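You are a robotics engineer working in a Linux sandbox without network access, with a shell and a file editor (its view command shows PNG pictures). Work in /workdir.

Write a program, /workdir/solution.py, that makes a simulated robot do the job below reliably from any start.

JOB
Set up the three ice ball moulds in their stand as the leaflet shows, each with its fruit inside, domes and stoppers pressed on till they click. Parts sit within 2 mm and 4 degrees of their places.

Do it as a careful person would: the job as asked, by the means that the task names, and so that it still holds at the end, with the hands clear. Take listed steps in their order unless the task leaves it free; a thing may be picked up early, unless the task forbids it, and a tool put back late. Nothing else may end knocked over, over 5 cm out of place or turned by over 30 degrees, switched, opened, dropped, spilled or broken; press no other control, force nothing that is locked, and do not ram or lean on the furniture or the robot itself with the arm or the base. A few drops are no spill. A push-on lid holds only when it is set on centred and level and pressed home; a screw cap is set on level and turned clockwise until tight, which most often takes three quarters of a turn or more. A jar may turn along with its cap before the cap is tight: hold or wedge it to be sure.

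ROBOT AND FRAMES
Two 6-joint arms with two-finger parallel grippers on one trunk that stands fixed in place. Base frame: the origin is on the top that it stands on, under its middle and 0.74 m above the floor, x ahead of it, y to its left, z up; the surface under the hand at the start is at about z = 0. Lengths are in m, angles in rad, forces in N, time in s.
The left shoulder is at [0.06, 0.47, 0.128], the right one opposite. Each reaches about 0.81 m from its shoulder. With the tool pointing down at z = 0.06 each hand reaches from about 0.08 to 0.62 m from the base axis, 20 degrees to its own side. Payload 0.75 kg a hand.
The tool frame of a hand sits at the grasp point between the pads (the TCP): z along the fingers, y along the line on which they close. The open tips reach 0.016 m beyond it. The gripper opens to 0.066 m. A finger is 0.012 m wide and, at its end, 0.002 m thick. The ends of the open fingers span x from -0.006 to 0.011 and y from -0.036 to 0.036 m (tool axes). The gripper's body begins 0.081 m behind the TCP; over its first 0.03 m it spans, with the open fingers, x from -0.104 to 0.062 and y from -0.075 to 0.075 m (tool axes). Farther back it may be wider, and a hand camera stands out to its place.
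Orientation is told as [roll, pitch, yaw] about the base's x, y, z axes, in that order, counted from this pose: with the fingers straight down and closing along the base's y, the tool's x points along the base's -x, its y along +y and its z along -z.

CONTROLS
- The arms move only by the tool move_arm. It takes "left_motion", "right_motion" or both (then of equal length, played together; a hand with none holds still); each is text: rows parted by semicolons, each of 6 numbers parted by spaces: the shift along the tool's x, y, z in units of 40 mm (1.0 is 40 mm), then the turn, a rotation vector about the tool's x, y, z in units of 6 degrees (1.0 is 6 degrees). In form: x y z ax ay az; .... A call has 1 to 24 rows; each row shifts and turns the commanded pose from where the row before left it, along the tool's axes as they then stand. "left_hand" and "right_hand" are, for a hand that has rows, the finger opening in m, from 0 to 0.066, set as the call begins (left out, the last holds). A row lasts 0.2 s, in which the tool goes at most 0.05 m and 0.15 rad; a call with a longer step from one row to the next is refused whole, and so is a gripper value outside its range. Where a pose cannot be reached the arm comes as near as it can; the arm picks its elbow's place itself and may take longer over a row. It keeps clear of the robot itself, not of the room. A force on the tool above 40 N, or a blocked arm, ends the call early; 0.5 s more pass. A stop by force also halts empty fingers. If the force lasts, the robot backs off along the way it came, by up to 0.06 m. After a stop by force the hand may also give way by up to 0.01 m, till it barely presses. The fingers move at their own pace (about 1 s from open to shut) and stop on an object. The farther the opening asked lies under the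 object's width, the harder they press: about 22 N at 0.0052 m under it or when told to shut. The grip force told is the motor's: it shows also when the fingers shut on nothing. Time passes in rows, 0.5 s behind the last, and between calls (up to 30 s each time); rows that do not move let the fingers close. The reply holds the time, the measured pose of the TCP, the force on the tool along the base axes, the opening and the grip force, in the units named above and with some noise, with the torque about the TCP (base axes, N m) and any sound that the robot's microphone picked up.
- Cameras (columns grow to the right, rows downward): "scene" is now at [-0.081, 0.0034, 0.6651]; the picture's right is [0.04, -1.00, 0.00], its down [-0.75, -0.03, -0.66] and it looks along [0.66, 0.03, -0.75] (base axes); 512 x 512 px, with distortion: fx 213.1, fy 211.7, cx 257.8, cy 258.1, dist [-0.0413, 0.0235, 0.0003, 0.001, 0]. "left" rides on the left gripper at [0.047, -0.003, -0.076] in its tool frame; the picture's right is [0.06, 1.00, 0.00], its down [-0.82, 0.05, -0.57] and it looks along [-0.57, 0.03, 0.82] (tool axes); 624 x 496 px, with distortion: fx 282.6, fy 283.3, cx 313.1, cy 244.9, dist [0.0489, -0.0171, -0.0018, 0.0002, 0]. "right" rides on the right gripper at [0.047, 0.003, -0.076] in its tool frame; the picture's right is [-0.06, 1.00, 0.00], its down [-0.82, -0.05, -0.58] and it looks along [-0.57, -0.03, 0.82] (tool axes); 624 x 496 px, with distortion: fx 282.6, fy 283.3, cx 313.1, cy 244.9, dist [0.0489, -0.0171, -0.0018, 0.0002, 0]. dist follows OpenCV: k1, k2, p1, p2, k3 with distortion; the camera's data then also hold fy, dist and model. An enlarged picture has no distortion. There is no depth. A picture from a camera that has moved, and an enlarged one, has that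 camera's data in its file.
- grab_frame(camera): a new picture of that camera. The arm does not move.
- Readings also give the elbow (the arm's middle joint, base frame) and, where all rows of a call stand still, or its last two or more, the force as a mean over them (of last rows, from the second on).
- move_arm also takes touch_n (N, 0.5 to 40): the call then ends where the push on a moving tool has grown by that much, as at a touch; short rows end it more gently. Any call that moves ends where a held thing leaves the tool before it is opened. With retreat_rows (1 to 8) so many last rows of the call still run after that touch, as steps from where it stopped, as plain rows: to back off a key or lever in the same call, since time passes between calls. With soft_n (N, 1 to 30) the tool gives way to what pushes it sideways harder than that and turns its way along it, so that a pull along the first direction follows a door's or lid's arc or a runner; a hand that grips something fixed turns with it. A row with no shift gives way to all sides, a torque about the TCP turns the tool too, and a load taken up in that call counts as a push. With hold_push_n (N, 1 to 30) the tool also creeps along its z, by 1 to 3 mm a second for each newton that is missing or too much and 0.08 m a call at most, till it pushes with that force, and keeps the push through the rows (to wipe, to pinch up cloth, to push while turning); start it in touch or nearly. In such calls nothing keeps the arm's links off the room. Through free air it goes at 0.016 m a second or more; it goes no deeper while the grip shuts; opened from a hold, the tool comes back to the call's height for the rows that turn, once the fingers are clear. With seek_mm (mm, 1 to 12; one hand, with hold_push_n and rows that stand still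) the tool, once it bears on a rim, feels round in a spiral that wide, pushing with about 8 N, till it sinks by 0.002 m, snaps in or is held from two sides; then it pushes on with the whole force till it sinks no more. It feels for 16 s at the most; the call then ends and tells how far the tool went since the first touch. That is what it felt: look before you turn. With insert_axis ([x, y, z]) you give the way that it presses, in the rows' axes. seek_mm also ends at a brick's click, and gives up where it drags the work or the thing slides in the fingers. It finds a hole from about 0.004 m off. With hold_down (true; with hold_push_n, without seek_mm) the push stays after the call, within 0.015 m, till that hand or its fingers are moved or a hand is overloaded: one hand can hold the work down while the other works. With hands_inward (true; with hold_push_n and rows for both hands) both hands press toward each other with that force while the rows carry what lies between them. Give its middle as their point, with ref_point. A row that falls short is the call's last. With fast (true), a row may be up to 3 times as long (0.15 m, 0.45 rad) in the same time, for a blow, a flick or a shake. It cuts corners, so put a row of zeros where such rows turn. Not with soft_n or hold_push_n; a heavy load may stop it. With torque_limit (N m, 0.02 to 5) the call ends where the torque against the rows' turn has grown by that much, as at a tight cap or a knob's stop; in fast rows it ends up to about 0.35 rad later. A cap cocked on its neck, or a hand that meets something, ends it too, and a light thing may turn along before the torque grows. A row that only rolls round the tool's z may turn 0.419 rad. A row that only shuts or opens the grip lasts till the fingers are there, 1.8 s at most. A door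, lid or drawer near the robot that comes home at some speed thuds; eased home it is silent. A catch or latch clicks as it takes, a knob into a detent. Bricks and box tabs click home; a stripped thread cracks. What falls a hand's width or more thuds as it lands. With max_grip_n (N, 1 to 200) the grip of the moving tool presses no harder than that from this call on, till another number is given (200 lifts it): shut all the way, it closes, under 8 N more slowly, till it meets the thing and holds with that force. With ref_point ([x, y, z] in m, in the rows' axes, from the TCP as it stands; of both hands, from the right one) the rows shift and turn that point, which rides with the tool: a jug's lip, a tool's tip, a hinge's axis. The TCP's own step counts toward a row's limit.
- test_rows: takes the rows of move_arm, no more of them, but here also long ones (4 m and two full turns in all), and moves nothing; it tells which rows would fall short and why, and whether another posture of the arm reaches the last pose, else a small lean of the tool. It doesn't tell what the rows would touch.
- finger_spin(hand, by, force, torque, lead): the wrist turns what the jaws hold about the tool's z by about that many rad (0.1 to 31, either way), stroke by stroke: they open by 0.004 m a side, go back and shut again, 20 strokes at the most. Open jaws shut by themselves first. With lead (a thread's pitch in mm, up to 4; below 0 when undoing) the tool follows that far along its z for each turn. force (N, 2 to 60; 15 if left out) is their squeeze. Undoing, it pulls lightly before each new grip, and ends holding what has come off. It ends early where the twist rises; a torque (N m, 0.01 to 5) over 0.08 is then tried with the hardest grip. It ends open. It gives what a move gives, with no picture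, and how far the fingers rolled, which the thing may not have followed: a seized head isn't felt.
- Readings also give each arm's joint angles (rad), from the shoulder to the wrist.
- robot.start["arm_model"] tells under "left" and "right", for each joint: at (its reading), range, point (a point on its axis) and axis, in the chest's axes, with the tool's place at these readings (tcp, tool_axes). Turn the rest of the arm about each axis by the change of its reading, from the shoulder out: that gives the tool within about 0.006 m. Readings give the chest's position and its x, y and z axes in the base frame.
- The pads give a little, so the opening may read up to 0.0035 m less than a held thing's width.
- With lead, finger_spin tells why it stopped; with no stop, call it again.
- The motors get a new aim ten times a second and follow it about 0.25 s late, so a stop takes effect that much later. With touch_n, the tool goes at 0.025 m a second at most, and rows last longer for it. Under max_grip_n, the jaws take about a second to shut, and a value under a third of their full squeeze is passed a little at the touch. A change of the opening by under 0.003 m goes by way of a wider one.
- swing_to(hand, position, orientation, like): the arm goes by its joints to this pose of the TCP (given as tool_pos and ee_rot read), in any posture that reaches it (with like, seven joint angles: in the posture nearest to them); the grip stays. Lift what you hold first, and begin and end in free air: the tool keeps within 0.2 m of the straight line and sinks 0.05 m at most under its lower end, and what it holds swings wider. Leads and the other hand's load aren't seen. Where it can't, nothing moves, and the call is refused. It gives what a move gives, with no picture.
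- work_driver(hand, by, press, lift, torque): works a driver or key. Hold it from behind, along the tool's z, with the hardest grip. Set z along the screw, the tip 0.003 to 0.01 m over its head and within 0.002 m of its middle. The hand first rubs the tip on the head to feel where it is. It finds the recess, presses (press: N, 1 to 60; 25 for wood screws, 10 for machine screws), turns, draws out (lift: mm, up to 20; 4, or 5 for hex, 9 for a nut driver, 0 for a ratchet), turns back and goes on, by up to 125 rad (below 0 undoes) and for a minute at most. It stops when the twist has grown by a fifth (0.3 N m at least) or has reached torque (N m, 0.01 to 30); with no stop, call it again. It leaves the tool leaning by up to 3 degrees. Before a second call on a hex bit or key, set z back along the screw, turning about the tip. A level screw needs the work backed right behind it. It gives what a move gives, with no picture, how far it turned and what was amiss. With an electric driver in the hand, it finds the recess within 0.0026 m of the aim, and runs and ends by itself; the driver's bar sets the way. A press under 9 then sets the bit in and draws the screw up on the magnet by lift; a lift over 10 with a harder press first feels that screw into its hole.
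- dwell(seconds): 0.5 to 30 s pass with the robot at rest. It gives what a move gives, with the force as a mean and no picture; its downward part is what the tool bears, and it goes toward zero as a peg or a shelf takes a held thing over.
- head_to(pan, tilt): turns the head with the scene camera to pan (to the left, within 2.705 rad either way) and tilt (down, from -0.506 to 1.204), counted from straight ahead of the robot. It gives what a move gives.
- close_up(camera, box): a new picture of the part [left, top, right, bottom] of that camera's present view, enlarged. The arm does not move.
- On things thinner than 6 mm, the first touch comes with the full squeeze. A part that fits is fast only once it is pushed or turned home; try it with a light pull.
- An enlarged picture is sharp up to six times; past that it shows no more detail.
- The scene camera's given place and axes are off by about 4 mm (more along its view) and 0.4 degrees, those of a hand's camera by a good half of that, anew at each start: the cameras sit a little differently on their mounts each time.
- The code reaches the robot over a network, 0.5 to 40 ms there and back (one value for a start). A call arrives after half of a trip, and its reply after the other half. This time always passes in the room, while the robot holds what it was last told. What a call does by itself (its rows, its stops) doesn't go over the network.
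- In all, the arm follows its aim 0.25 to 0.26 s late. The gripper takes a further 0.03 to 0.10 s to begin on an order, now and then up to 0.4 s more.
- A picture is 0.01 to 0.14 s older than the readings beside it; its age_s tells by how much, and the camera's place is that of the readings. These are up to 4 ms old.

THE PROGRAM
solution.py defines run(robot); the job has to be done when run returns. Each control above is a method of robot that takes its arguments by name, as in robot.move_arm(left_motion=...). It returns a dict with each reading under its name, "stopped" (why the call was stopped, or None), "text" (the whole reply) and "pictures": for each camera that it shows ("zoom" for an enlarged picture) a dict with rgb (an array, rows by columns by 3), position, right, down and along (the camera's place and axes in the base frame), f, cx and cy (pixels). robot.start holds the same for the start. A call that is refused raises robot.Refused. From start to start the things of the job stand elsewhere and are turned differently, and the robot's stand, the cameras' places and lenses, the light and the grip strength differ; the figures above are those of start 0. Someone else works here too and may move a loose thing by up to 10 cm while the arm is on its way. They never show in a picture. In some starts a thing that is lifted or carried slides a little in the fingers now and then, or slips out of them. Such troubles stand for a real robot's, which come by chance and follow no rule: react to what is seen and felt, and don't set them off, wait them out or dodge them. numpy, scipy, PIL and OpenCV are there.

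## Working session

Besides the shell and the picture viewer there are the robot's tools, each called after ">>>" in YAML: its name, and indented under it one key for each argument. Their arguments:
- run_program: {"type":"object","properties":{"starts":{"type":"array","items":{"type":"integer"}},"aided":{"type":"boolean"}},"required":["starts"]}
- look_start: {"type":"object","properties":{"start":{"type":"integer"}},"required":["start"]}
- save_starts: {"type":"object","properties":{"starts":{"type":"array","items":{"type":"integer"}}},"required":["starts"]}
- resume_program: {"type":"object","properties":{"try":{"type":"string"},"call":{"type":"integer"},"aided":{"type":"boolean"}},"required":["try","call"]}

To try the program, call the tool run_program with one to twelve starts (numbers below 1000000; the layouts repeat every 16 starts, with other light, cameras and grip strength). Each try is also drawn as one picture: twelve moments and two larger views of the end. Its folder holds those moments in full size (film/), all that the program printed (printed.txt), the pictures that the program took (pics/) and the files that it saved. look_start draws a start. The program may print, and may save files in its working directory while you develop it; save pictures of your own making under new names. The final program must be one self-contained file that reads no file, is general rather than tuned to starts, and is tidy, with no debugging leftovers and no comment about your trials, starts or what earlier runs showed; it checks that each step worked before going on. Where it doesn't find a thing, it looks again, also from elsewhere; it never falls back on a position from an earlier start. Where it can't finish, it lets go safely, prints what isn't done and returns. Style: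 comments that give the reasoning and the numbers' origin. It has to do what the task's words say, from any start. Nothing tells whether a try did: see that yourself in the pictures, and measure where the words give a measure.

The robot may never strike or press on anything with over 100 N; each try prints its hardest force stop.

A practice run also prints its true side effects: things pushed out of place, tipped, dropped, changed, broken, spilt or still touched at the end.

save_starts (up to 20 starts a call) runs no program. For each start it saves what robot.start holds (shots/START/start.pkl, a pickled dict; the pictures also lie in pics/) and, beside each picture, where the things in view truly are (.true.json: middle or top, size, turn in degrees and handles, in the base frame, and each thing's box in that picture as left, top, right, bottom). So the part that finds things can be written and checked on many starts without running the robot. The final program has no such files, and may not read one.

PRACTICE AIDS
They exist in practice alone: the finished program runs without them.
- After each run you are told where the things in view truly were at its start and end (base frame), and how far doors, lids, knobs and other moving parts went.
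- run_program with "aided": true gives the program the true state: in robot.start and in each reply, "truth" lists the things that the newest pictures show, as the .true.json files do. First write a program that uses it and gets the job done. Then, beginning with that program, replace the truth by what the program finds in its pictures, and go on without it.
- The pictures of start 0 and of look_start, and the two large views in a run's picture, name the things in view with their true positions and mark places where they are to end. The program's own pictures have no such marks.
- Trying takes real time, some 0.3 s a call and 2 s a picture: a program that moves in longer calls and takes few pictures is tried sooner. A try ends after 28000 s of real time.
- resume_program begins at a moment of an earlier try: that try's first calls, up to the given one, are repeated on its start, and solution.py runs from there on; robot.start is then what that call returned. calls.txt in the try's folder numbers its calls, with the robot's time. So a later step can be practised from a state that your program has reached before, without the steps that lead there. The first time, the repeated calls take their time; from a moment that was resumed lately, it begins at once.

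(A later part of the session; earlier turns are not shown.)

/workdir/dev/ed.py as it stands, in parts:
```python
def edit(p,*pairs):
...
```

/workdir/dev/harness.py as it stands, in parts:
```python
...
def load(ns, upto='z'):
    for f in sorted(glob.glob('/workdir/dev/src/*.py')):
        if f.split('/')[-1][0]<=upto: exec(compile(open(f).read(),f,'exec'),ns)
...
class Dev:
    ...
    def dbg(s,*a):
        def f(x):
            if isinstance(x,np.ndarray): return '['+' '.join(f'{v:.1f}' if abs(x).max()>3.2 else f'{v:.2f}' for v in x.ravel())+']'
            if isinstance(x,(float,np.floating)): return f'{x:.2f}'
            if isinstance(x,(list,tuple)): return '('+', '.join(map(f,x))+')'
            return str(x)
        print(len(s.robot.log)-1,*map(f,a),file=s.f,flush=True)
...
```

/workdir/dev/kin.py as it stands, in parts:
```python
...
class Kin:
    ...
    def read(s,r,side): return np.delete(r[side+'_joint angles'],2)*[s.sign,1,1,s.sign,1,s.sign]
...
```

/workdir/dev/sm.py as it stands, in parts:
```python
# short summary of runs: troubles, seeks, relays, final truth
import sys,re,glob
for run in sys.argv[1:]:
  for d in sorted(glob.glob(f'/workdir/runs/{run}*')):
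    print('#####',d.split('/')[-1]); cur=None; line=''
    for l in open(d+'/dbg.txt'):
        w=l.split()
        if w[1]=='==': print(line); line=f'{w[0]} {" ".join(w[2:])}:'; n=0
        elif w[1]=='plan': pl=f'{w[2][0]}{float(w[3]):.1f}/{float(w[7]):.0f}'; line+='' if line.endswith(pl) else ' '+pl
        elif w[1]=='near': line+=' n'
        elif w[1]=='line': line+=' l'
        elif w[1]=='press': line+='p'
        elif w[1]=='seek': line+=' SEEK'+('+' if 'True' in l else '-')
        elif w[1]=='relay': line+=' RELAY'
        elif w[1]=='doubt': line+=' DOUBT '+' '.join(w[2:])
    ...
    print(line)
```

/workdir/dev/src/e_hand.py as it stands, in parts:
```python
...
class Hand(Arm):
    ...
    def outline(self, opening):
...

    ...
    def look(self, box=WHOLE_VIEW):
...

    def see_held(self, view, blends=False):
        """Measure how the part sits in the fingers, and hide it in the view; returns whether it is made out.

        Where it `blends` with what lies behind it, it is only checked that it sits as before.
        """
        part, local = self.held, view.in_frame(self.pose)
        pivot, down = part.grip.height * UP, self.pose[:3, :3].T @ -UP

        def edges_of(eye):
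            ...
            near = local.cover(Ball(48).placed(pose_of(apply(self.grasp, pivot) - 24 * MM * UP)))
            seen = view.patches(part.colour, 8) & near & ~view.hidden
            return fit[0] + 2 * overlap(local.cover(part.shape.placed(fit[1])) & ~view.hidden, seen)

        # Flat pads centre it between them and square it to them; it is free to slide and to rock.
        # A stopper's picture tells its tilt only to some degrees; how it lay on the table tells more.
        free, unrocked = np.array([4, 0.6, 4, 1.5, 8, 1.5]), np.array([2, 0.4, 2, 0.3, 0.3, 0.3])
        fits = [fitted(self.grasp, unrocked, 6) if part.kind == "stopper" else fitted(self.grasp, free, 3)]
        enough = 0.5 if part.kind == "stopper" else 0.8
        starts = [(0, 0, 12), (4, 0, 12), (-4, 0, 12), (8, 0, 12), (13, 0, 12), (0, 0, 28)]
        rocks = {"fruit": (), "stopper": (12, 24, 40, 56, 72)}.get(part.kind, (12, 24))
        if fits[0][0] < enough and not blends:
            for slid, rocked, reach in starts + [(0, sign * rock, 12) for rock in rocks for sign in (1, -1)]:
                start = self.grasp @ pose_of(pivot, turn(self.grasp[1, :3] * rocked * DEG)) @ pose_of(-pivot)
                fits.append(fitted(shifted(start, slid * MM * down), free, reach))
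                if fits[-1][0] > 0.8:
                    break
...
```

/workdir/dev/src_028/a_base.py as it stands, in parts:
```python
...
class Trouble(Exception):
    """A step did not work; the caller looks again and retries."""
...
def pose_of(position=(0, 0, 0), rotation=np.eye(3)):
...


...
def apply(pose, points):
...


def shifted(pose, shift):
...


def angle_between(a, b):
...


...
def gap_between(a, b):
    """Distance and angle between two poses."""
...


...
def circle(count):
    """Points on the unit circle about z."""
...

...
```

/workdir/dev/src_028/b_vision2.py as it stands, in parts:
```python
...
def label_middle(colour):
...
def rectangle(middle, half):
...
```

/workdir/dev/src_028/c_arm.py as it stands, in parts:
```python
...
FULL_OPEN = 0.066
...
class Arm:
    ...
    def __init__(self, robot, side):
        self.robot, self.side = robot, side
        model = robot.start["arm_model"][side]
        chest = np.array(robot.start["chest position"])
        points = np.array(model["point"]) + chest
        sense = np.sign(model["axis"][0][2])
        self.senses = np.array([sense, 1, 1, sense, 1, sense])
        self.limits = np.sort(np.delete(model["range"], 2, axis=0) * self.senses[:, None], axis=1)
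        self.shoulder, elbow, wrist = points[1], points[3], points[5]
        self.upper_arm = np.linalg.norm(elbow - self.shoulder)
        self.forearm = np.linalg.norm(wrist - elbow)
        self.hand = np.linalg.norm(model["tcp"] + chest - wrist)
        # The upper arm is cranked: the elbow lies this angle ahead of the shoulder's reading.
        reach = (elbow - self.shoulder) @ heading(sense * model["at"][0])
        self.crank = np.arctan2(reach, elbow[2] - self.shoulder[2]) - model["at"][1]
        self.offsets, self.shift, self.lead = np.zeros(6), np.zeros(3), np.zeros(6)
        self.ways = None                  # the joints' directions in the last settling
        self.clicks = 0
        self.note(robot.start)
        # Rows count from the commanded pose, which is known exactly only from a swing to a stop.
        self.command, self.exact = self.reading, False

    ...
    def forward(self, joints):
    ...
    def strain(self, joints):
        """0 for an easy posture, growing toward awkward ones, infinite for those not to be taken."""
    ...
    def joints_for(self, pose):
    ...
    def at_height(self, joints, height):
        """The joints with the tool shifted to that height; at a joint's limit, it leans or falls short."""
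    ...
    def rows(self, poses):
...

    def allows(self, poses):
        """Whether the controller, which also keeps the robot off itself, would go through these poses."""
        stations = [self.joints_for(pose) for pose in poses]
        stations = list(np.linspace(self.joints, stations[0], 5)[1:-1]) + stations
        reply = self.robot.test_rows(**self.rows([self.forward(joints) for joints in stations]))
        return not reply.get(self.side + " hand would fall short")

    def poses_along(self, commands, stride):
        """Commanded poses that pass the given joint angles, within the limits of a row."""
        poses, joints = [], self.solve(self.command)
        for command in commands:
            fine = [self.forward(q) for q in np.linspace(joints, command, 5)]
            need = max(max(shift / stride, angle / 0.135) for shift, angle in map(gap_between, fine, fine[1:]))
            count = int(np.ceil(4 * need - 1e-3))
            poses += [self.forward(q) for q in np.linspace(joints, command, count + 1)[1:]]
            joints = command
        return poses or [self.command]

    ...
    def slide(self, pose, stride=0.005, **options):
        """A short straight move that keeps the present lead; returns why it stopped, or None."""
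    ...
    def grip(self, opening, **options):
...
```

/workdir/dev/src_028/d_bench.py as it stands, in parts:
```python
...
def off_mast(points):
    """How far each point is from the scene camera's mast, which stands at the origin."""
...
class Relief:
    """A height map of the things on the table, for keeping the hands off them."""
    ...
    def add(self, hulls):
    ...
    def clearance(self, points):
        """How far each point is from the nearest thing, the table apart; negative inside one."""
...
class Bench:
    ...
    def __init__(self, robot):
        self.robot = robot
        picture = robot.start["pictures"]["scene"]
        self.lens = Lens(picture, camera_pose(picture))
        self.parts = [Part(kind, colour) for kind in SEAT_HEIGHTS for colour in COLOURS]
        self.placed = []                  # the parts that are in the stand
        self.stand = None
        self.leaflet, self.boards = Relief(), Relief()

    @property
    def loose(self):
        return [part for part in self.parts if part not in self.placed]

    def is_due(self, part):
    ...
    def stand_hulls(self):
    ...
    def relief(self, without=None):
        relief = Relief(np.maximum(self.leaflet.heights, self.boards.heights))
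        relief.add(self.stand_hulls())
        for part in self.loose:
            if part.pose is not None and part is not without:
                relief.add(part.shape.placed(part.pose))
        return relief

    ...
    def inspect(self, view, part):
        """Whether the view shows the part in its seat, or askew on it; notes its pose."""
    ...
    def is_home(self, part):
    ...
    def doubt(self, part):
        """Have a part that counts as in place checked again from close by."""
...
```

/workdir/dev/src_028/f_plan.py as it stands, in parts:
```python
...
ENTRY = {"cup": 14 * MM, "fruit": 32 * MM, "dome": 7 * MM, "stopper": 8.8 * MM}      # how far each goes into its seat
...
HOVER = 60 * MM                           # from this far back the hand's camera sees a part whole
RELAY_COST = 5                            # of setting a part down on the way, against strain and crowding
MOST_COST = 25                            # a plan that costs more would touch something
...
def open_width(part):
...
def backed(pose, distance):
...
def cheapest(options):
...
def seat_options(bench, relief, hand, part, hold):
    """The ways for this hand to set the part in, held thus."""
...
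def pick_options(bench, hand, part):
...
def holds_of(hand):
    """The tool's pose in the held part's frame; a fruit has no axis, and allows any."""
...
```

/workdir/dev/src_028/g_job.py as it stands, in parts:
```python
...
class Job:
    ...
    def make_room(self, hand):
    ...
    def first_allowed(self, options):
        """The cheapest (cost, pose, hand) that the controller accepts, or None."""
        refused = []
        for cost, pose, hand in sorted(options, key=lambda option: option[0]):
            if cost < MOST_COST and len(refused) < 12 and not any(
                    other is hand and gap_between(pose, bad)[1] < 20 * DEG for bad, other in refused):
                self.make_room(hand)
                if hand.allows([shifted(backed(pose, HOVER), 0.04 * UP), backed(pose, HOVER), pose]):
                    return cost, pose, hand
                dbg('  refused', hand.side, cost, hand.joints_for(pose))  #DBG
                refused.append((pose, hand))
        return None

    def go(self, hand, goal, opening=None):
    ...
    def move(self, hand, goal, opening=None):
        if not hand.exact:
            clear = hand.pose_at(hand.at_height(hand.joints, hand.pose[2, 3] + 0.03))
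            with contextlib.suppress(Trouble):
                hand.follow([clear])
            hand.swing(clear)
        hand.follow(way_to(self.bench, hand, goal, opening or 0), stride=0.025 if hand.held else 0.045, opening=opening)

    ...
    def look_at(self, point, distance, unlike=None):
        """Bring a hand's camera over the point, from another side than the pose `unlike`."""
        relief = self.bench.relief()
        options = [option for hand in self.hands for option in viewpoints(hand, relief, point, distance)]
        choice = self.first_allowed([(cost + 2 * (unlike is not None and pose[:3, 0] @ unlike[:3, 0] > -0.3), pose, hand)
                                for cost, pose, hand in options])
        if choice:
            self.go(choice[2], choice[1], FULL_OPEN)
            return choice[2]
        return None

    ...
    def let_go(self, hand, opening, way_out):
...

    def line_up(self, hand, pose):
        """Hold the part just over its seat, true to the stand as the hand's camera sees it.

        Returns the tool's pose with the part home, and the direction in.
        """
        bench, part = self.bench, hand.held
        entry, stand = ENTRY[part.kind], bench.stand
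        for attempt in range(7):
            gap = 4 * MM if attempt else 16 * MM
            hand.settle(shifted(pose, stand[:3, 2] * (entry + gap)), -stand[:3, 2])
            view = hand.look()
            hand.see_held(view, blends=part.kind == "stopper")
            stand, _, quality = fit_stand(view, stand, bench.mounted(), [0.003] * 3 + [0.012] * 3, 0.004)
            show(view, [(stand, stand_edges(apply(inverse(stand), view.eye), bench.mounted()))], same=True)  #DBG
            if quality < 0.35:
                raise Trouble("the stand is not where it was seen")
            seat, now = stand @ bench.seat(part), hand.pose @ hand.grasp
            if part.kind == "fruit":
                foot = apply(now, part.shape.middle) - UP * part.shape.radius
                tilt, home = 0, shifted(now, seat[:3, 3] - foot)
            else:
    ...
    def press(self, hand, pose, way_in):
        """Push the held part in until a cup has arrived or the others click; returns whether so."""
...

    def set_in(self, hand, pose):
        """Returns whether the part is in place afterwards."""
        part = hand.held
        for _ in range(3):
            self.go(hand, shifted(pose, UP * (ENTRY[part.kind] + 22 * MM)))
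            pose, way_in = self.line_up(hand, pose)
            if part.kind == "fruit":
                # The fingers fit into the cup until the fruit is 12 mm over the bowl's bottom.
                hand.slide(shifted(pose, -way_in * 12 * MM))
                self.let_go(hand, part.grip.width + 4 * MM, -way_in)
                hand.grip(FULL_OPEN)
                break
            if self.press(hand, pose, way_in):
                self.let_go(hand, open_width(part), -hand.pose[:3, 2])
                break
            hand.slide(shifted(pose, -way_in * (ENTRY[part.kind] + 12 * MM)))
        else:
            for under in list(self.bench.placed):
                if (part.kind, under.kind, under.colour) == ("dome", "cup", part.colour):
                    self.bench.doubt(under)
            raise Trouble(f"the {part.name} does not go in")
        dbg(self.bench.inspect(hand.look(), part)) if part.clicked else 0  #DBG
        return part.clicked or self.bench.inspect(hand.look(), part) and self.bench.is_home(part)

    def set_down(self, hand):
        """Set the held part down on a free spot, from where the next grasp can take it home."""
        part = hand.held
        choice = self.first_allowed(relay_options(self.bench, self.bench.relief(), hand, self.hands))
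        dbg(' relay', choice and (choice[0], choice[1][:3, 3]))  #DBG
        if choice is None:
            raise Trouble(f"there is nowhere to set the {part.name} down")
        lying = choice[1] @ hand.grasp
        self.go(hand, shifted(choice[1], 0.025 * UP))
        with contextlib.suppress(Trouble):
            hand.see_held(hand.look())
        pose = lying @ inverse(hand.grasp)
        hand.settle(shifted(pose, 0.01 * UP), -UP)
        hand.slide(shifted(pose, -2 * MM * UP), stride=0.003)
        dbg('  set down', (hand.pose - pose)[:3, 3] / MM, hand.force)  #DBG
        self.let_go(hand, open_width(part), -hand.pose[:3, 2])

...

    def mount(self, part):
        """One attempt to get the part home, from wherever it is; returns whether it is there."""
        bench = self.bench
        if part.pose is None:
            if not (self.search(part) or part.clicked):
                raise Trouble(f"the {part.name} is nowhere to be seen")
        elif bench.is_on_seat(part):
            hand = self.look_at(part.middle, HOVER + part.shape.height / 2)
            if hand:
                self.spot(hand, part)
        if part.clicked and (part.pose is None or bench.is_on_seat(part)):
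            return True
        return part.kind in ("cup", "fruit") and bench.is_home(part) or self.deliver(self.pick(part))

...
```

View /workdir/view/a.png

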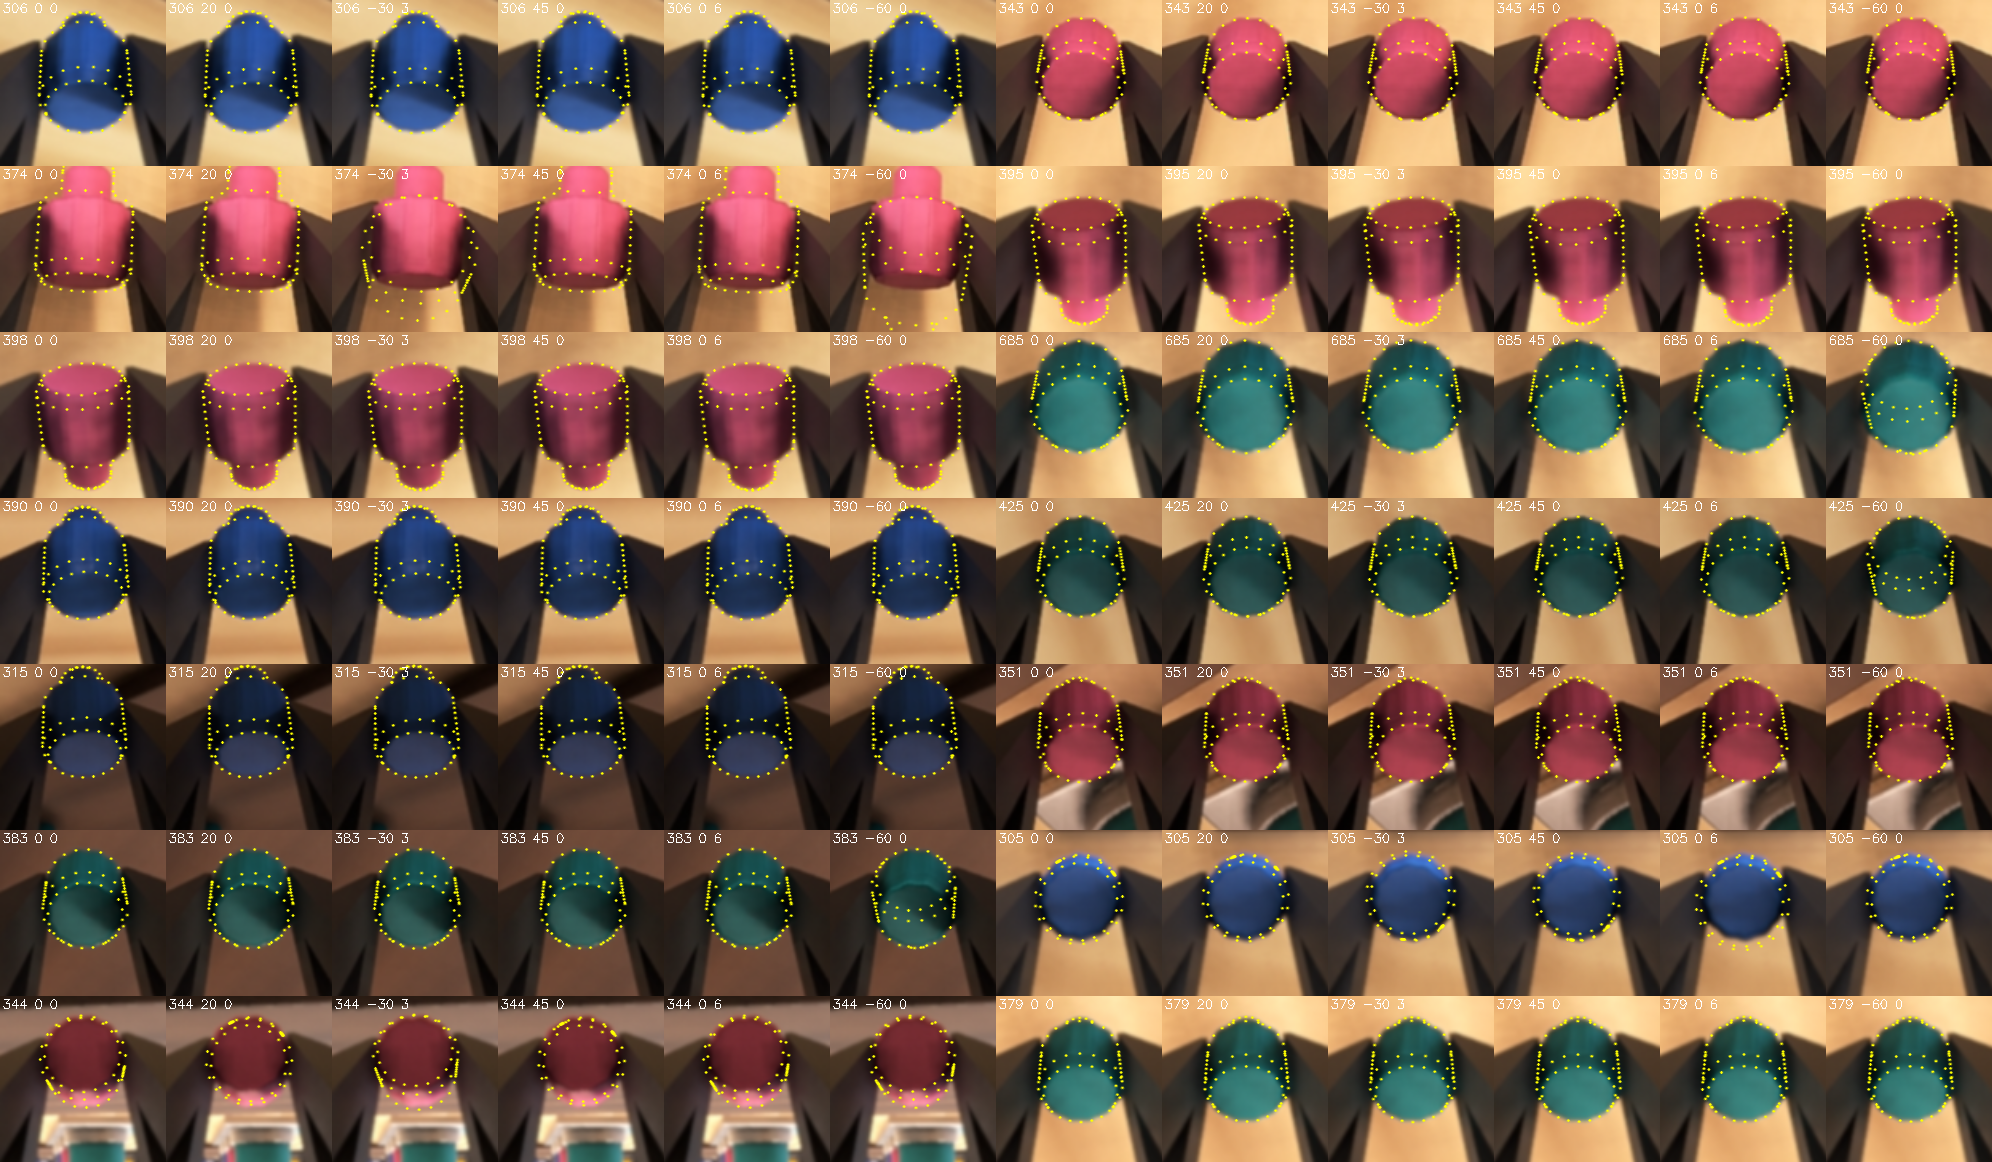

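```bash
cd /workdir/dev; cat > /tmp/e.py <<'E'
from ed import edit
edit('e_hand.py',
('def see_held(self, view, blends=False):','def see_held(self, view, blends=False, jolted=False):'),
('enough = 0.5 if part.kind == "stopper" else 0.8','enough = 0.5 if part.kind == "stopper" and not jolted else 0.8'),
)
edit('c_arm.py',
(('    def allows(','    def poses_along'),'''    def allows(self, poses):
        """Whether the controller, which also keeps the robot off itself, would go through these poses."""
        stations = [self.joints_for(pose) for pose in poses]
        lead_in = [self.at_height(joints, 0.22) for joints in np.linspace(self.joints, stations[0], 4)[1:]]
        reply = self.robot.test_rows(**self.rows([self.forward(joints) for joints in lead_in + stations]))
        if reply.get(self.side + " hand would fall short"):
            self.refused.append(poses[-1])
            return False
        return True

    def was_refused(self, pose):
        return any(np.less(gap_between(pose, other), (0.012, 18 * DEG)).all() for other in self.refused)

'''),
('        self.clicks = 0\n','        self.clicks, self.refused = 0, []\n'),
)
edit('d_bench.py',
('''        self.leaflet, self.boards = Relief(), Relief()
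''','''        self.leaflet, self.boards = Relief(), Relief()
        # The controller keeps the hands out of about such a cylinder round each arm's base.
        chest = robot.start["chest position"]
        self.bases = [0.1 * circle(24) + np.add(model["point"][0], chest) * [1, 1, 0] + 0.08 * UP
                      for model in map(robot.start["arm_model"].get, ("left", "right"))]
'''),
('relief.add(self.stand_hulls())','relief.add(self.stand_hulls() + self.bases)'),
)
edit('g_job.py',
(('        refused = []\n','    def go('),'''        for cost, pose, hand in sorted(options, key=lambda option: option[0]):
            if cost < MOST_COST and not hand.was_refused(pose):
                self.make_room(hand)
                if hand.allows([backed(pose, HOVER), pose]):
                    return cost, pose, hand
                dbg('  refused', hand.side, cost, hand.joints_for(pose))  #DBG
        return None

'''),
('''        Returns the tool's pose with the part home, and the direction in.
''','''        Returns the tool's pose with the part home and the direction in; None if the grasp is in doubt.
'''),
('def line_up(self, hand, pose):','def line_up(self, hand, pose, wary):'),
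('''            hand.see_held(view, blends=part.kind == "stopper")
''','''            if not hand.see_held(view, blends=part.kind == "stopper") and (wary and not attempt or part.kind != "stopper"):
                return None
'''),
(('    def set_in(','    def set_down('),'''    def check_hold(self, hand, jolted):
        """Measure how the part sits in the fingers; a stopper has to be seen against another colour."""
        if hand.held.kind == "stopper":
            pose = clear_backdrop(self.bench, hand)
            if pose is not None:
                self.go(hand, pose)
        if not hand.see_held(hand.look(), jolted=jolted):
            raise Trouble(f"the {hand.held.name} cannot be made out in the hand")

    def set_in(self, hand, pose, wary):
        """One go at setting the held part in; returns whether it has gone in and been let go."""
        part = hand.held
        self.go(hand, shifted(pose, UP * (ENTRY[part.kind] + 22 * MM)))
        lined_up = self.line_up(hand, pose, wary)
        if lined_up is None:
            return False
        pose, way_in = lined_up
        if part.kind == "fruit":
            # The fingers fit into the cup until the fruit is 12 mm over the bowl's bottom.
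            hand.slide(shifted(pose, -way_in * 12 * MM))
            self.let_go(hand, part.grip.width + 4 * MM, -way_in)
            hand.grip(FULL_OPEN)
        elif self.press(hand, pose, way_in):
            self.let_go(hand, open_width(part), -hand.pose[:3, 2])
        else:
            hand.slide(shifted(pose, -way_in * (ENTRY[part.kind] + 16 * MM)))
        return hand.held is None

'''),
('''        with contextlib.suppress(Trouble):
            hand.see_held(hand.look())
''','''        hand.see_held(hand.look())
'''),
(('        hand.see_held(hand.look())\n        relief = bench.relief()','    def mount('),'''        for attempt in range(3):
            self.check_hold(hand, jolted=attempt > 0)
            relief = bench.relief()
            options = [option for hold in holds_of(hand) for option in seat_options(bench, relief, hand, part, hold)]
            choice = self.first_allowed([option for option in options if option[0] < RELAY_COST + 1])
            dbg(' seat', cheapest(options), choice and hand.joints_for(choice[1]))  #DBG
            if choice is None:
                self.set_down(hand)
                return False
            if self.set_in(hand, choice[1], wary=attempt == 0):
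                dbg(bench.inspect(hand.look(), part)) if part.clicked else 0  #DBG
                return part.clicked or bench.inspect(hand.look(), part) and bench.is_home(part)
        for under in list(bench.placed):
            if (part.kind, under.kind, under.colour) == ("dome", "cup", part.colour):
                bench.doubt(under)
        raise Trouble(f"the {part.name} does not go in")

'''),
('''        choice = self.first_allowed([(cost + 2 * (unlike is not None and pose[:3, 0] @ unlike[:3, 0] > -0.3), pose, hand)
                                for cost, pose, hand in options])''','''        choice = self.first_allowed([(cost + 2 * (unlike is not None and pose[:3, 0] @ unlike[:3, 0] > -0.3), pose, hand)
                                     for cost, pose, hand in options])'''),
)
s=open('/workdir/dev/src/f_plan.py').read()
s+='''

def clear_backdrop(bench, hand):
    """A pose nearby in which the held part has neither its mould nor its label behind it.

    None where that is so already, or where there is no such pose.
    """
    part, relief = hand.held, bench.relief()
    alike = apply(bench.stand, [SOCKETS[part.colour] + 35 * MM * UP, label_middle(part.colour)])
    shifts = [0.02 * UP + distance * out for distance in (0.03, 0.06, 0.09) for out in circle(8)]
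    for count, shift in enumerate([np.zeros(3)] + shifts):
        pose = shifted(hand.pose, shift)
        eye, middle = (pose @ hand.mount)[:3, 3], apply(pose @ hand.grasp, part.shape.middle)
        if all(angle_between(middle - eye, spot - eye) > 0.14 + size / np.linalg.norm(spot - eye)
               for spot, size in zip(alike, (0.036, 0.028))):
            points = apply(pose, hand.outline(hand.opening))
            if count == 0:
                return None
            if min(relief.clearance(points).min(), off_mast(points).min()) > 0.012 and hand.strain(hand.joints_for(pose)) < 4:
                return pose
    return None
'''
open('/workdir/dev/src/f_plan.py','w').write(s)
E
PYTHONPATH=. python3 /tmp/e.py; python3 -c "
import harness
ns={}; harness.load(ns); print('ok')"; python3 - <<'E'
import sys; sys.path.insert(0,'/workdir/dev')
import harness,pickle,numpy as np
ns={}; harness.load(ns); globals().update(ns); ns['dbg']=ns['show']=lambda *a,**k:None
class R: pass
r=R(); r.start=pickle.load(open('/workdir/shots/10/start.pkl','rb'))
job=Job(r); b=job.bench; b.stand=pose_of([.23,.05,0]); p=b.parts[4]; p.pose=pose_of([.175,.401,.011])
b.boards.add([rectangle(np.array([.275,.318,.011]),(.12,.1))])
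for h in job.hands:
    o=sorted(pick_options(b,h,p),key=lambda o:o[0])
    for c,P,_ in o[:40:3]: print(h.side,round(c,2),round(angle_between(P[:3,2],-UP)/DEG),np.round(h.joints_for(P),2))
E
```

```text
ok
left 0.2 0 [-0.54 -0.53  2.76  0.    0.91 -0.02]
left 0.28 10 [-0.54 -0.36  2.66 -0.    1.02 -0.01]
left 0.3 10 [-0.65 -0.38  2.67  0.08  1.01  0.35]
left 0.54 20 [-0.63 -0.21  2.57  0.06  1.12  0.12]
left 0.55 20 [-0.72 -0.22  2.58  0.12  1.11  0.25]
left 0.98 30 [-0.53 -0.05  2.47 -0.01  1.24 -0.01]
left 0.98 30 [-0.42 -0.05  2.48 -0.08  1.23 -0.11]
left 1.0 30 [-0.88 -0.1   2.53  0.22  1.2   0.29]
left 1.67 40 [-0.27  0.08  2.42 -0.18  1.33 -0.16]
left 1.71 40 [-0.66  0.1   2.39  0.08  1.35  0.07]
left 1.73 40 [-0.    0.01  2.52 -0.34  1.26 -0.31]
left 2.38 20 [-0.36 -0.25  2.6  -0.13  1.12  2.86]
left 2.68 0 [-0.54 -0.56  2.77  0.    0.93 -2.89]
left 3.67 30 [-0.07 -0.14  2.59 -0.31  1.16 -0.4 ]
```

>>> run_program:
  starts: [10,13,14,15,1]
  aided: true

```text
start 10: the program ran to its end; ended at 538 s after 377 calls; force stops 0; side effects: none; picture: runs/030_start10/film.png
truly, at the start (base frame, m): mould cup middle [0.4, 0.343, 0.024], turned 78.0 degrees; cherry middle [0.345, 0.178, 0.011], turned 77.0 degrees; mould cup middle [0.282, 0.328, 0.029], turned 26.0 degrees; melon ball middle [0.175, 0.401, 0.023], turned -13.0 degrees; mould cup middle [0.136, 0.277, 0.018], turned 25.0 degrees; green grape middle [0.358, 0.47, 0.01], turned 96.0 degrees; mould dome middle [0.124, -0.194, 0.021], turned -49.0 degrees; mould stopper middle [0.362, -0.266, 0.023], turned 136.0 degrees; mould dome middle [0.346, -0.198, 0.032], turned -87.0 degrees; mould stopper middle [0.19, -0.26, 0.023], turned -70.0 degrees; mould dome middle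 [0.375, 0.055, 0.021], turned -168.0 degrees; mould stopper middle [0.122, -0.098, 0.012], turned 64.0 degrees; ice mould stand middle [0.23, 0.05, 0.012], turned -90.0 degrees; ice ball moulds leaflet middle [0.553, 0.083, 0.133], turned -92.0 degrees; fruit board middle [0.275, 0.318, 0.007], turned -90.0 degrees; dome board middle [0.275, -0.218, 0.01], turned -90.0 degrees
truly, at the end (base frame, m): mould cup middle [0.235, 0.127, 0.028], turned -28.0 degrees; cherry middle [0.235, 0.126, 0.027], turned 92.0 degrees; mould cup middle [0.235, 0.049, 0.028], turned -21.0 degrees; mould cup middle [0.235, -0.026, 0.028], turned -20.0 degrees; green grape middle [0.235, -0.026, 0.026], turned 21.0 degrees; mould dome middle [0.235, 0.127, 0.06], turned -95.0 degrees; mould stopper middle [0.235, 0.127, 0.083], turned -150.0 degrees; mould dome middle [0.235, 0.049, 0.06], turned -57.0 degrees; mould stopper middle [0.235, 0.049, 0.083], turned -85.0 degrees; mould dome middle [0.235, -0.026, 0.06], turned -169.0 degrees; mould stopper middle [0.235, -0.026, 0.083], turned -13.0 degrees; fruit board middle [0.275, 0.318, 0.007], turned -90.0 degrees; dome board middle [0.275, -0.218, 0.01], turned -90.0 degrees; checked tea towel middle [0.217, 0.699, 0.019], its own corners [[0.304, 0.665, 0.01], [0.23, 0.741, 0.001], [0.124, 0.782, 0.001], [0.234, 0.634, 0.042]], 20% lying open; ice ball moulds leaflet middle [0.553, 0.083, 0.133], turned -92.0 degrees
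All three moulds are set up.

start 13: the program ran to its end; ended at 844 s after 593 calls; force stops 0; side effects: none; picture: runs/030_start13/film.png
truly, at the start (base frame, m): mould cup middle [0.38, 0.241, 0.029], turned 159.0 degrees; cherry middle [0.438, 0.181, 0.011], turned 179.0 degrees; mould cup middle [0.476, 0.323, 0.023], turned 33.0 degrees; melon ball middle [0.259, 0.444, 0.023], turned 120.0 degrees; mould cup middle [0.39, 0.057, 0.018], turned 17.0 degrees; green grape middle [0.299, 0.367, 0.021], turned 19.0 degrees; mould dome middle [0.399, -0.382, 0.022], turned 105.0 degrees; mould stopper middle [0.39, -0.069, 0.012], turned 79.0 degrees; mould dome middle [0.176, -0.054, 0.021], turned 177.0 degrees; mould stopper middle [0.41, -0.217, 0.009], turned 79.0 degrees; mould dome middle [0.207, -0.39, 0.021], turned 38.0 degrees; mould stopper middle [0.291, -0.342, 0.023], turned -135.0 degrees; dome board middle [0.289, -0.245, 0.01], turned -92.0 degrees; ice mould stand middle [0.28, 0.05, 0.012], turned -90.0 degrees; ice ball moulds leaflet middle [0.588, 0.034, 0.133], turned -86.0 degrees; fruit board middle [0.35, 0.331, 0.007], turned -93.0 degrees
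truly, at the end (base frame, m): mould cup middle [0.284, 0.126, 0.028], turned 129.0 degrees; cherry middle [0.283, 0.126, 0.027], turned -96.0 degrees; mould cup middle [0.285, 0.05, 0.028], turned -43.0 degrees; melon ball middle [0.285, 0.05, 0.028], turned 59.0 degrees; mould cup middle [0.284, -0.026, 0.028], turned -28.0 degrees; green grape middle [0.284, -0.025, 0.026], turned 33.0 degrees; mould dome middle [0.284, 0.126, 0.06], turned -150.0 degrees; mould stopper middle [0.284, 0.126, 0.083], turned 118.0 degrees; mould dome middle [0.285, 0.05, 0.06], turned -169.0 degrees; mould stopper middle [0.175, -0.004, 0.009], turned -90.0 degrees; mould dome middle [0.284, -0.026, 0.06], turned 68.0 degrees; mould stopper middle [0.284, -0.026, 0.083], turned -106.0 degrees; fruit board middle [0.35, 0.331, 0.007], turned -93.0 degrees; dome board middle [0.289, -0.245, 0.01], turned -92.0 degrees; checked tea towel middle [0.267, 0.7, 0.019], its own corners [[0.354, 0.665, 0.01], [0.28, 0.741, 0.001], [0.174, 0.782, 0.001], [0.284, 0.634, 0.042]], 20% lying open; cocktail napkin middle [0.105, 0.698, 0.015], its own corners [[0.082, 0.72, 0.004], [0.071, 0.82, 0.001], [0.094, 0.636, 0.033], [0.187, 0.652, 0.001]], 32% lying open
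Not in place: pink stopper.

start 14: the program ran to its end; ended at 604 s after 426 calls; force stops 0; side effects: none; picture: runs/030_start14/film.png
truly, at the start (base frame, m): mould cup middle [0.474, 0.317, 0.018], turned 26.0 degrees; cherry middle [0.206, 0.241, 0.011], turned 87.0 degrees; mould cup middle [0.288, 0.399, 0.029], turned 2.0 degrees; melon ball middle [0.175, 0.099, 0.012], turned 166.0 degrees; mould cup middle [0.399, 0.412, 0.029], turned -174.0 degrees; green grape middle [0.355, 0.32, 0.021], turned 93.0 degrees; mould dome middle [0.402, -0.332, 0.029], turned 24.0 degrees; mould stopper middle [0.365, -0.035, 0.012], turned -10.0 degrees; mould dome middle [0.229, -0.219, 0.029], turned -37.0 degrees; mould stopper middle [0.47, -0.247, 0.012], turned 56.0 degrees; mould dome middle [0.401, -0.126, 0.032], turned 30.0 degrees; mould stopper middle [0.177, -0.302, 0.012], turned 1.0 degrees; ice mould stand middle [0.28, 0.05, 0.012], turned -90.0 degrees; dome board middle [0.339, -0.211, 0.01], turned -90.0 degrees; fruit board middle [0.335, 0.304, 0.007], turned -86.0 degrees; ice ball moulds leaflet middle [0.604, 0.02, 0.133], turned -89.0 degrees
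truly, at the end (base frame, m): mould cup middle [0.285, 0.126, 0.028], turned -50.0 degrees; mould cup middle [0.285, 0.05, 0.028], turned -28.0 degrees; mould cup middle [0.285, -0.026, 0.028], turned 163.0 degrees; green grape middle [0.284, -0.025, 0.026], turned 47.0 degrees; mould dome middle [0.285, 0.126, 0.06], turned 160.0 degrees; mould stopper middle [0.285, 0.126, 0.083], turned -40.0 degrees; mould dome middle [0.285, 0.05, 0.06], turned -143.0 degrees; mould stopper middle [0.285, 0.05, 0.083], turned 101.0 degrees; mould dome middle [0.285, -0.026, 0.06], turned 43.0 degrees; mould stopper middle [0.285, -0.026, 0.083], turned -43.0 degrees; fruit board middle [0.335, 0.304, 0.007], turned -86.0 degrees; dome board middle [0.339, -0.211, 0.01], turned -90.0 degrees; checked tea towel middle [0.267, 0.699, 0.019], its own corners [[0.354, 0.665, 0.01], [0.28, 0.741, 0.001], [0.174, 0.782, 0.001], [0.284, 0.634, 0.042]], 20% lying open; cocktail napkin middle [0.105, 0.698, 0.015], its own corners [[0.082, 0.72, 0.004], [0.071, 0.82, 0.001], [0.094, 0.636, 0.033], [0.187, 0.652, 0.001]], 32% lying open
Looking again: the teal cup slipped out of the fingers.
Looking again: the blue dome cannot be made out in the hand.
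All three moulds are set up.

start 15: the program ran to its end; ended at 528 s after 398 calls; force stops 0; side effects: none; picture: runs/030_start15/film.png
truly, at the start (base frame, m): mould cup middle [0.222, 0.33, 0.029], turned 171.0 degrees; cherry middle [0.296, 0.369, 0.022], turned -35.0 degrees; mould cup middle [0.318, 0.221, 0.029], turned -61.0 degrees; melon ball middle [0.172, 0.125, 0.012], turned -159.0 degrees; mould cup middle [0.439, 0.444, 0.018], turned -28.0 degrees; green grape middle [0.171, 0.194, 0.01], turned -22.0 degrees; mould dome middle [0.345, -0.301, 0.032], turned 170.0 degrees; mould stopper middle [0.36, 0.02, 0.012], turned -128.0 degrees; mould dome middle [0.406, -0.115, 0.032], turned -2.0 degrees; mould stopper middle [0.206, -0.277, 0.012], turned 24.0 degrees; mould dome middle [0.288, -0.384, 0.021], turned -5.0 degrees; mould stopper middle [0.322, -0.106, 0.023], turned -124.0 degrees; ice mould stand middle [0.28, 0.05, 0.012], turned -90.0 degrees; dome board middle [0.335, -0.216, 0.01], turned -86.0 degrees; fruit board middle [0.316, 0.315, 0.007], turned -94.0 degrees; ice ball moulds leaflet middle [0.602, 0.027, 0.133], turned -93.0 degrees
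truly, at the end (base frame, m): mould cup middle [0.285, 0.126, 0.028], turned 155.0 degrees; cherry middle [0.285, 0.126, 0.027], turned -66.0 degrees; mould cup middle [0.285, 0.051, 0.028], turned -91.0 degrees; mould cup middle [0.284, -0.026, 0.028], turned -149.0 degrees; mould dome middle [0.285, 0.126, 0.06], turned -116.0 degrees; mould stopper middle [0.285, 0.126, 0.083], turned -84.0 degrees; mould dome middle [0.285, 0.051, 0.06], turned 13.0 degrees; mould stopper middle [0.285, 0.051, 0.083], turned 97.0 degrees; mould dome middle [0.284, -0.026, 0.06], turned 25.0 degrees; mould stopper middle [0.284, -0.026, 0.083], turned -140.0 degrees; fruit board middle [0.316, 0.315, 0.007], turned -94.0 degrees; dome board middle [0.335, -0.216, 0.01], turned -86.0 degrees; checked tea towel middle [0.267, 0.7, 0.019], its own corners [[0.354, 0.665, 0.01], [0.28, 0.741, 0.001], [0.174, 0.782, 0.001], [0.284, 0.634, 0.042]], 20% lying open; cocktail napkin middle [0.105, 0.698, 0.015], its own corners [[0.082, 0.72, 0.004], [0.071, 0.82, 0.001], [0.094, 0.636, 0.033], [0.187, 0.652, 0.001]], 32% lying open; ice mould stand middle [0.28, 0.05, 0.012], turned -90.0 degrees
All three moulds are set up.

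start 1: the program ran to its end; ended at 568 s after 413 calls; force stops 0; side effects: none; picture: runs/030_start1/film.png
truly, at the start (base frame, m): mould cup middle [0.42, -0.02, 0.018], turned 41.0 degrees; cherry middle [0.231, 0.393, 0.022], turned 87.0 degrees; mould cup middle [0.174, 0.079, 0.018], turned 179.0 degrees; melon ball middle [0.371, 0.286, 0.023], turned -85.0 degrees; mould cup middle [0.425, 0.178, 0.018], turned 73.0 degrees; green grape middle [0.315, 0.462, 0.01], turned -151.0 degrees; mould dome middle [0.301, -0.377, 0.021], turned 46.0 degrees; mould stopper middle [0.417, -0.291, 0.023], turned -34.0 degrees; mould dome middle [0.403, 0.089, 0.021], turned -72.0 degrees; mould stopper middle [0.186, -0.043, 0.012], turned 123.0 degrees; mould dome middle [0.324, -0.23, 0.032], turned 173.0 degrees; mould stopper middle [0.432, -0.087, 0.012], turned 162.0 degrees; ice mould stand middle [0.28, 0.05, 0.012], turned -90.0 degrees; ice ball moulds leaflet middle [0.578, 0.046, 0.133], turned -89.0 degrees; dome board middle [0.323, -0.204, 0.01], turned -92.0 degrees; fruit board middle [0.325, 0.318, 0.007], turned -90.0 degrees
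truly, at the end (base frame, m): mould cup middle [0.286, 0.126, 0.028], turned 25.0 degrees; mould cup middle [0.286, 0.049, 0.028], turned -163.0 degrees; melon ball middle [0.286, 0.049, 0.028], turned -116.0 degrees; mould cup middle [0.286, -0.026, 0.028], turned 105.0 degrees; mould dome middle [0.286, 0.126, 0.06], turned -151.0 degrees; mould stopper middle [0.286, 0.126, 0.083], turned -9.0 degrees; mould dome middle [0.286, 0.049, 0.06], turned -72.0 degrees; mould stopper middle [0.286, 0.049, 0.083], turned 77.0 degrees; mould dome middle [0.286, -0.026, 0.06], turned -156.0 degrees; mould stopper middle [0.286, -0.026, 0.083], turned 177.0 degrees; fruit board middle [0.325, 0.318, 0.007], turned -90.0 degrees; dome board middle [0.323, -0.204, 0.01], turned -92.0 degrees; checked tea towel middle [0.267, 0.699, 0.019], its own corners [[0.354, 0.665, 0.01], [0.28, 0.741, 0.001], [0.174, 0.782, 0.001], [0.284, 0.634, 0.042]], 20% lying open; cocktail napkin middle [0.105, 0.698, 0.015], its own corners [[0.082, 0.72, 0.004], [0.071, 0.82, 0.001], [0.094, 0.636, 0.033], [0.187, 0.652, 0.001]], 32% lying open
Looking again: the blue dome slipped out of the fingers.
All three moulds are set up.
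```

```bash
cd /workdir/dev; python3 sm.py 030 | cut -c1-200
```

```text
##### 030_start1

34 blue cup: l1.4/20 l1.5/20 n l lpppp
65 pink cup: l0.5/0 n l lpp SEEK+
94 teal cup: l0.8/10 n l lppp SEEK+
125 cherry: l0.8/0 l0.9/0 n l l
151 melon ball: l0.6/0 n l l
177 grape: l1.3/0 n l l l
205 blue dome: r1.5/20 n n !!220 the blue dome slipped out of the fingers
226 blue dome: r1.2/20 n l lpp
253 pink dome: l0.0/0 n l l l l lppp
286 teal dome: r0.0/0 n l lppp
313 blue stopper: r2.2/20 r2.0/20 n l l l l lpp SEEK+
352 pink stopper: l0.3/0 n n l lppp
382 teal stopper: r0.5/0 n l l l lppp
##### 030_start10

34 blue cup: l0.7/0 n l lpppp
66 pink cup: l0.5/0 n l lpppp
94 teal cup: l0.6/0 n l lpppp
122 cherry: l0.8/0 n l l
148 melon ball: r r l0.7/10 n l l
177 grape: l1.2/0 n l l
203 blue dome: r1.2/20 n l l lppp
233 pink dome: r0.2/10 n l l lpp SEEK+
264 teal dome: l0.1/0 n l lpp
290 blue stopper: r1.5/20 n l l lpppp
321 pink stopper: r0.6/10 n l lppp
350 teal stopper: r0.3/0 n l lppp
##### 030_start13

34 blue cup: l0.5/0 n l l lpppp
66 pink cup: l0.7/10 l0.8/10 n l lpppp
96 teal cup: l0.7/0 n n l lpppp
126 cherry: l1.0/10 l1.1/10 n l l
153 melon ball: l0.5/0 n l l
180 grape: l1.4/0 n l l
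206 blue dome: r1.6/20 n l lppp SEEK+
237 pink dome: l0.0/0 l0.1/0 n n l lpp
265 teal dome: r0.0/0 n l lppp
293 blue stopper: l1.2/20 n n l lppp
323 pink stopper: r0.7/10 r10.6/90 n RELAY
347 pink stopper: r r r11.2/90 r10.5/90 n RELAY
377 pink stopper: r12.0/90 r11.4/90 n RELAY
402 pink stopper: r12.0/90 r11.5/90 n RELAY
429 pink stopper: r13.0/90 r12.4/90 n RELAY
454 pink stopper: r13.0/90 r12.5/90 n RELAY
481 pink stopper: r10.8/90 r10.4/90 n RELAY
508 pink stopper: l14.1/90 l13.4/90 n n RELAY
535 pink stopper: r14.0/90 r13.5/90 n RELAY
562 teal stopper: r0.3/0 n l l l lppp
##### 030_start14

34 blue cup: l0.5/0 n l lpppp
66 pink cup: l0.5/0 l0.6/0 n l lpppp
95 teal cup: l0.7/10 n !!108 the teal cup slipped out of the fingers
115 teal cup: l0.7/10 n l l lpppp
146 cherry: l0.8/0 n l l l
174 melon ball: l0.5/0 n l l
200 grape: l1.4/0 n l l l
227 blue dome: r1.3/30 n !!237 the blue dome cannot be made out in the hand RELAY
246 blue dome: r1.4/30 n n l lppp
276 pink dome: r0.6/10 n l lpp SEEK+
307 teal dome: r0.0/0 n l l lppp
336 blue stopper: l0.8/10 n n n l l lppp
369 pink stopper: r0.6/10 n l lpppp
398 teal stopper: r0.6/10 n l lppp
##### 030_start15

34 blue cup: l0.5/0 n l l lpppp
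67 pink cup: l0.5/0 n l lpppp
95 teal cup: l0.7/0 n n l l l lpppp
131 cherry: l0.8/0 n n l l
159 melon ball: l0.5/0 n l l l l
189 grape: l1.3/0 n l l l
216 blue dome: r1.7/20 n l lpp SEEK+
246 pink dome: r0.3/10 n l lpp SEEK+
275 teal dome: r0.0/0 n l lpp
302 blue stopper: l0.3/0 n n l l l lppp
335 pink stopper: r0.7/10 n n l l l lppp
369 teal stopper: r0.3/0 n l l lppp
```

```bash
cd /workdir/dev; awk '$1>=323 && $1<=430' ../runs/030_start13/dbg.txt | grep -v -e hole -e 'on seat' -e near -e taken -e ways -e width -e sight| cut -c1-200;  awk '$1>=227 && $1<=262' ../runs/030_start14/dbg.txt | cut -c1-200; R=../runs/030_start14/dbg; ls $R | awk '$1>="227" && $1<="256"'
```

```text
323 == pink stopper
324  plan right 0.65 tilt 10.00 lean 10.00 [0.65 0.33 1.82 -0.09 0.88 0.77]
326   spot [3.5 0.4 -2.8] 88.32
327  plan right 10.62 tilt 0.00 lean 90.00 [0.58 0.44 1.66 0.06 1.06 0.82]
330   down None [0.37 -0.72 0.86] [1.50 0.20 1.20]
333   held 0.68 0.68 [-0.42 0.11 -0.09] [-0.00 -0.01 0.01]
333  seat inf None
334  relay (6.03, [0.17 0.00 0.02])
337   held 0.63 0.63 [-0.20 -0.05 2.18] [0.00 -0.01 -0.01]
339   set down [-1.46 -0.38 -1.64] [1.00 1.00 2.70]
347 == pink stopper
350   spot [1.01 -1.53 -0.98] 88.54
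351   refused right 6.47 [1.60 0.60 1.58 -0.72 1.18 2.04]
353   refused left 6.91 [-1.62 0.60 1.56 0.72 1.13 -2.02]
354  plan right 11.17 tilt 0.00 lean 90.00 [1.32 0.55 1.49 0.06 1.14 -1.78]
357   spot [0.29 1.10 0.14] 89.98
358  plan right 10.51 tilt 0.00 lean 90.00 [1.32 0.55 1.48 0.06 1.14 -1.79]
361   down None [-0.84 -1.40 0.05] [0.50 0.40 2.00]
364   held 0.68 0.68 [0.95 0.01 1.17] [-0.00 -0.01 0.00]
364  seat inf None
365  relay (5.67, [0.17 -0.00 0.02])
367   held 0.69 0.69 [0.29 -0.01 -0.47] [-0.00 -0.01 0.00]
369   set down [-1.31 -0.06 -1.36] [0.50 0.70 1.90]
377 == pink stopper
380   spot [2.04 -0.36 -1.43] 90.02
381  plan right 11.99 tilt 0.00 lean 90.00 [1.30 0.55 1.48 0.06 1.14 1.34]
383   spot [0.12 -0.92 0.15] 91.87
384  plan right 11.45 tilt 0.00 lean 90.00 [1.30 0.55 1.48 0.06 1.14 1.33]
387   down None [-0.49 0.43 1.09] [0.20 0.50 1.70]
390   held 0.83 0.83 [-0.96 -0.08 -0.06] [-0.00 -0.06 0.01]
390  seat inf None
391  relay (5.84, [0.18 0.00 0.02])
393   held 0.85 0.85 [-0.40 -0.03 0.77] [0.00 -0.06 -0.01]
395   set down [0.10 -0.15 -0.43] [0.20 1.40 1.30]
402 == pink stopper
406   spot [1.41 -0.86 -0.82] 89.98
407  plan right 12.03 tilt 0.00 lean 90.00 [1.32 0.55 1.49 0.06 1.14 -1.79]
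409   spot [-0.28 -0.21 0.00] 89.98
410  plan right 11.51 tilt 0.00 lean 90.00 [1.32 0.55 1.49 0.06 1.14 -1.79]
413   down None [1.32 -0.60 0.61] [-0.40 0.60 1.90]
416   held 0.69 0.69 [0.37 0.16 -0.20] [0.00 0.01 0.03]
416  seat inf None
417  relay (5.99, [0.17 0.00 0.02])
419   held 0.68 0.68 [0.19 -0.00 -0.36] [0.00 0.00 0.01]
421   set down [0.16 -0.10 -1.27] [0.50 1.40 1.60]
429 == pink stopper
227 == blue dome
228  plan right 1.28 tilt 6.43 lean 30.00 [0.41 0.20 1.92 -0.10 1.08 2.08]
228   ways (67) 
230   sight ((1.29, blue dome, 1, 25))
230   spot [-0.57 2.12 1.33] 24.91
231  plan right 1.29 tilt 5.09 lean 30.00 [0.40 0.19 1.93 -0.08 1.06 2.01]
233   near 0.90 [0.82 -0.29 0.38] miss [1.38 0.19 -0.89]
234   down None [0.09 0.28 0.22] [0.50 0.70 1.70]
235   width 20.20 22.00
237   held 0.06 0.27 [1.9 0.7 20.2] [0.2 11.7 -0.2]
237 !! the blue dome cannot be made out in the hand
238  relay (0.75, [0.16 0.16 0.05])
238   ways (140, 141, 55) [82.5 82.5 82.5 82.4 82.9 85.3 91.9 91.9 91.9 82.4 82.3 81.8 81.6 81.2 80.8 80.4 79.6 78.4 76.6 75.6]
242   ways (50) 
246 == blue dome
247  plan right 1.40 tilt 14.78 lean 30.00 [0.44 0.07 2.13 -0.23 0.76 1.76]
247   ways (53) 
249   sight ((1.25, blue dome, 1, 25))
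249   spot [0.01 1.99 1.37] 24.95
250  plan right 1.41 tilt 14.57 lean 30.00 [0.42 0.06 2.14 -0.18 0.74 1.64]
252   near 0.91 [-0.46 -0.17 -0.66] miss [2.23 -1.01 -0.11]
254   near 0.86 [0.83 0.32 0.31] miss [-0.32 1.33 0.58]
255   down None [0.48 -1.30 1.09] [0.30 0.40 1.40]
256   width 21.60 22.00
258   held 0.54 0.54 [0.36 0.01 0.02] [0.13 -0.41 -0.08]
258    taken [0.32 0.01 0.09]
259  seat 1.10 [1.19 0.71 1.05 0.09 0.87 -0.15]
259   ways (111, 169, 88, 90, 122, 92) [82.7 82.7 82.6 82.6 82.5 85.1 91.6 91.6 91.5 81.9 81.8 81.2 80.9 80.5 80.0 79.3 78.3 92.1 113.2 113.2 113.2 115.1]
230.jpg
233.jpg
237.jpg
249.jpg
252.jpg
254.jpg
```

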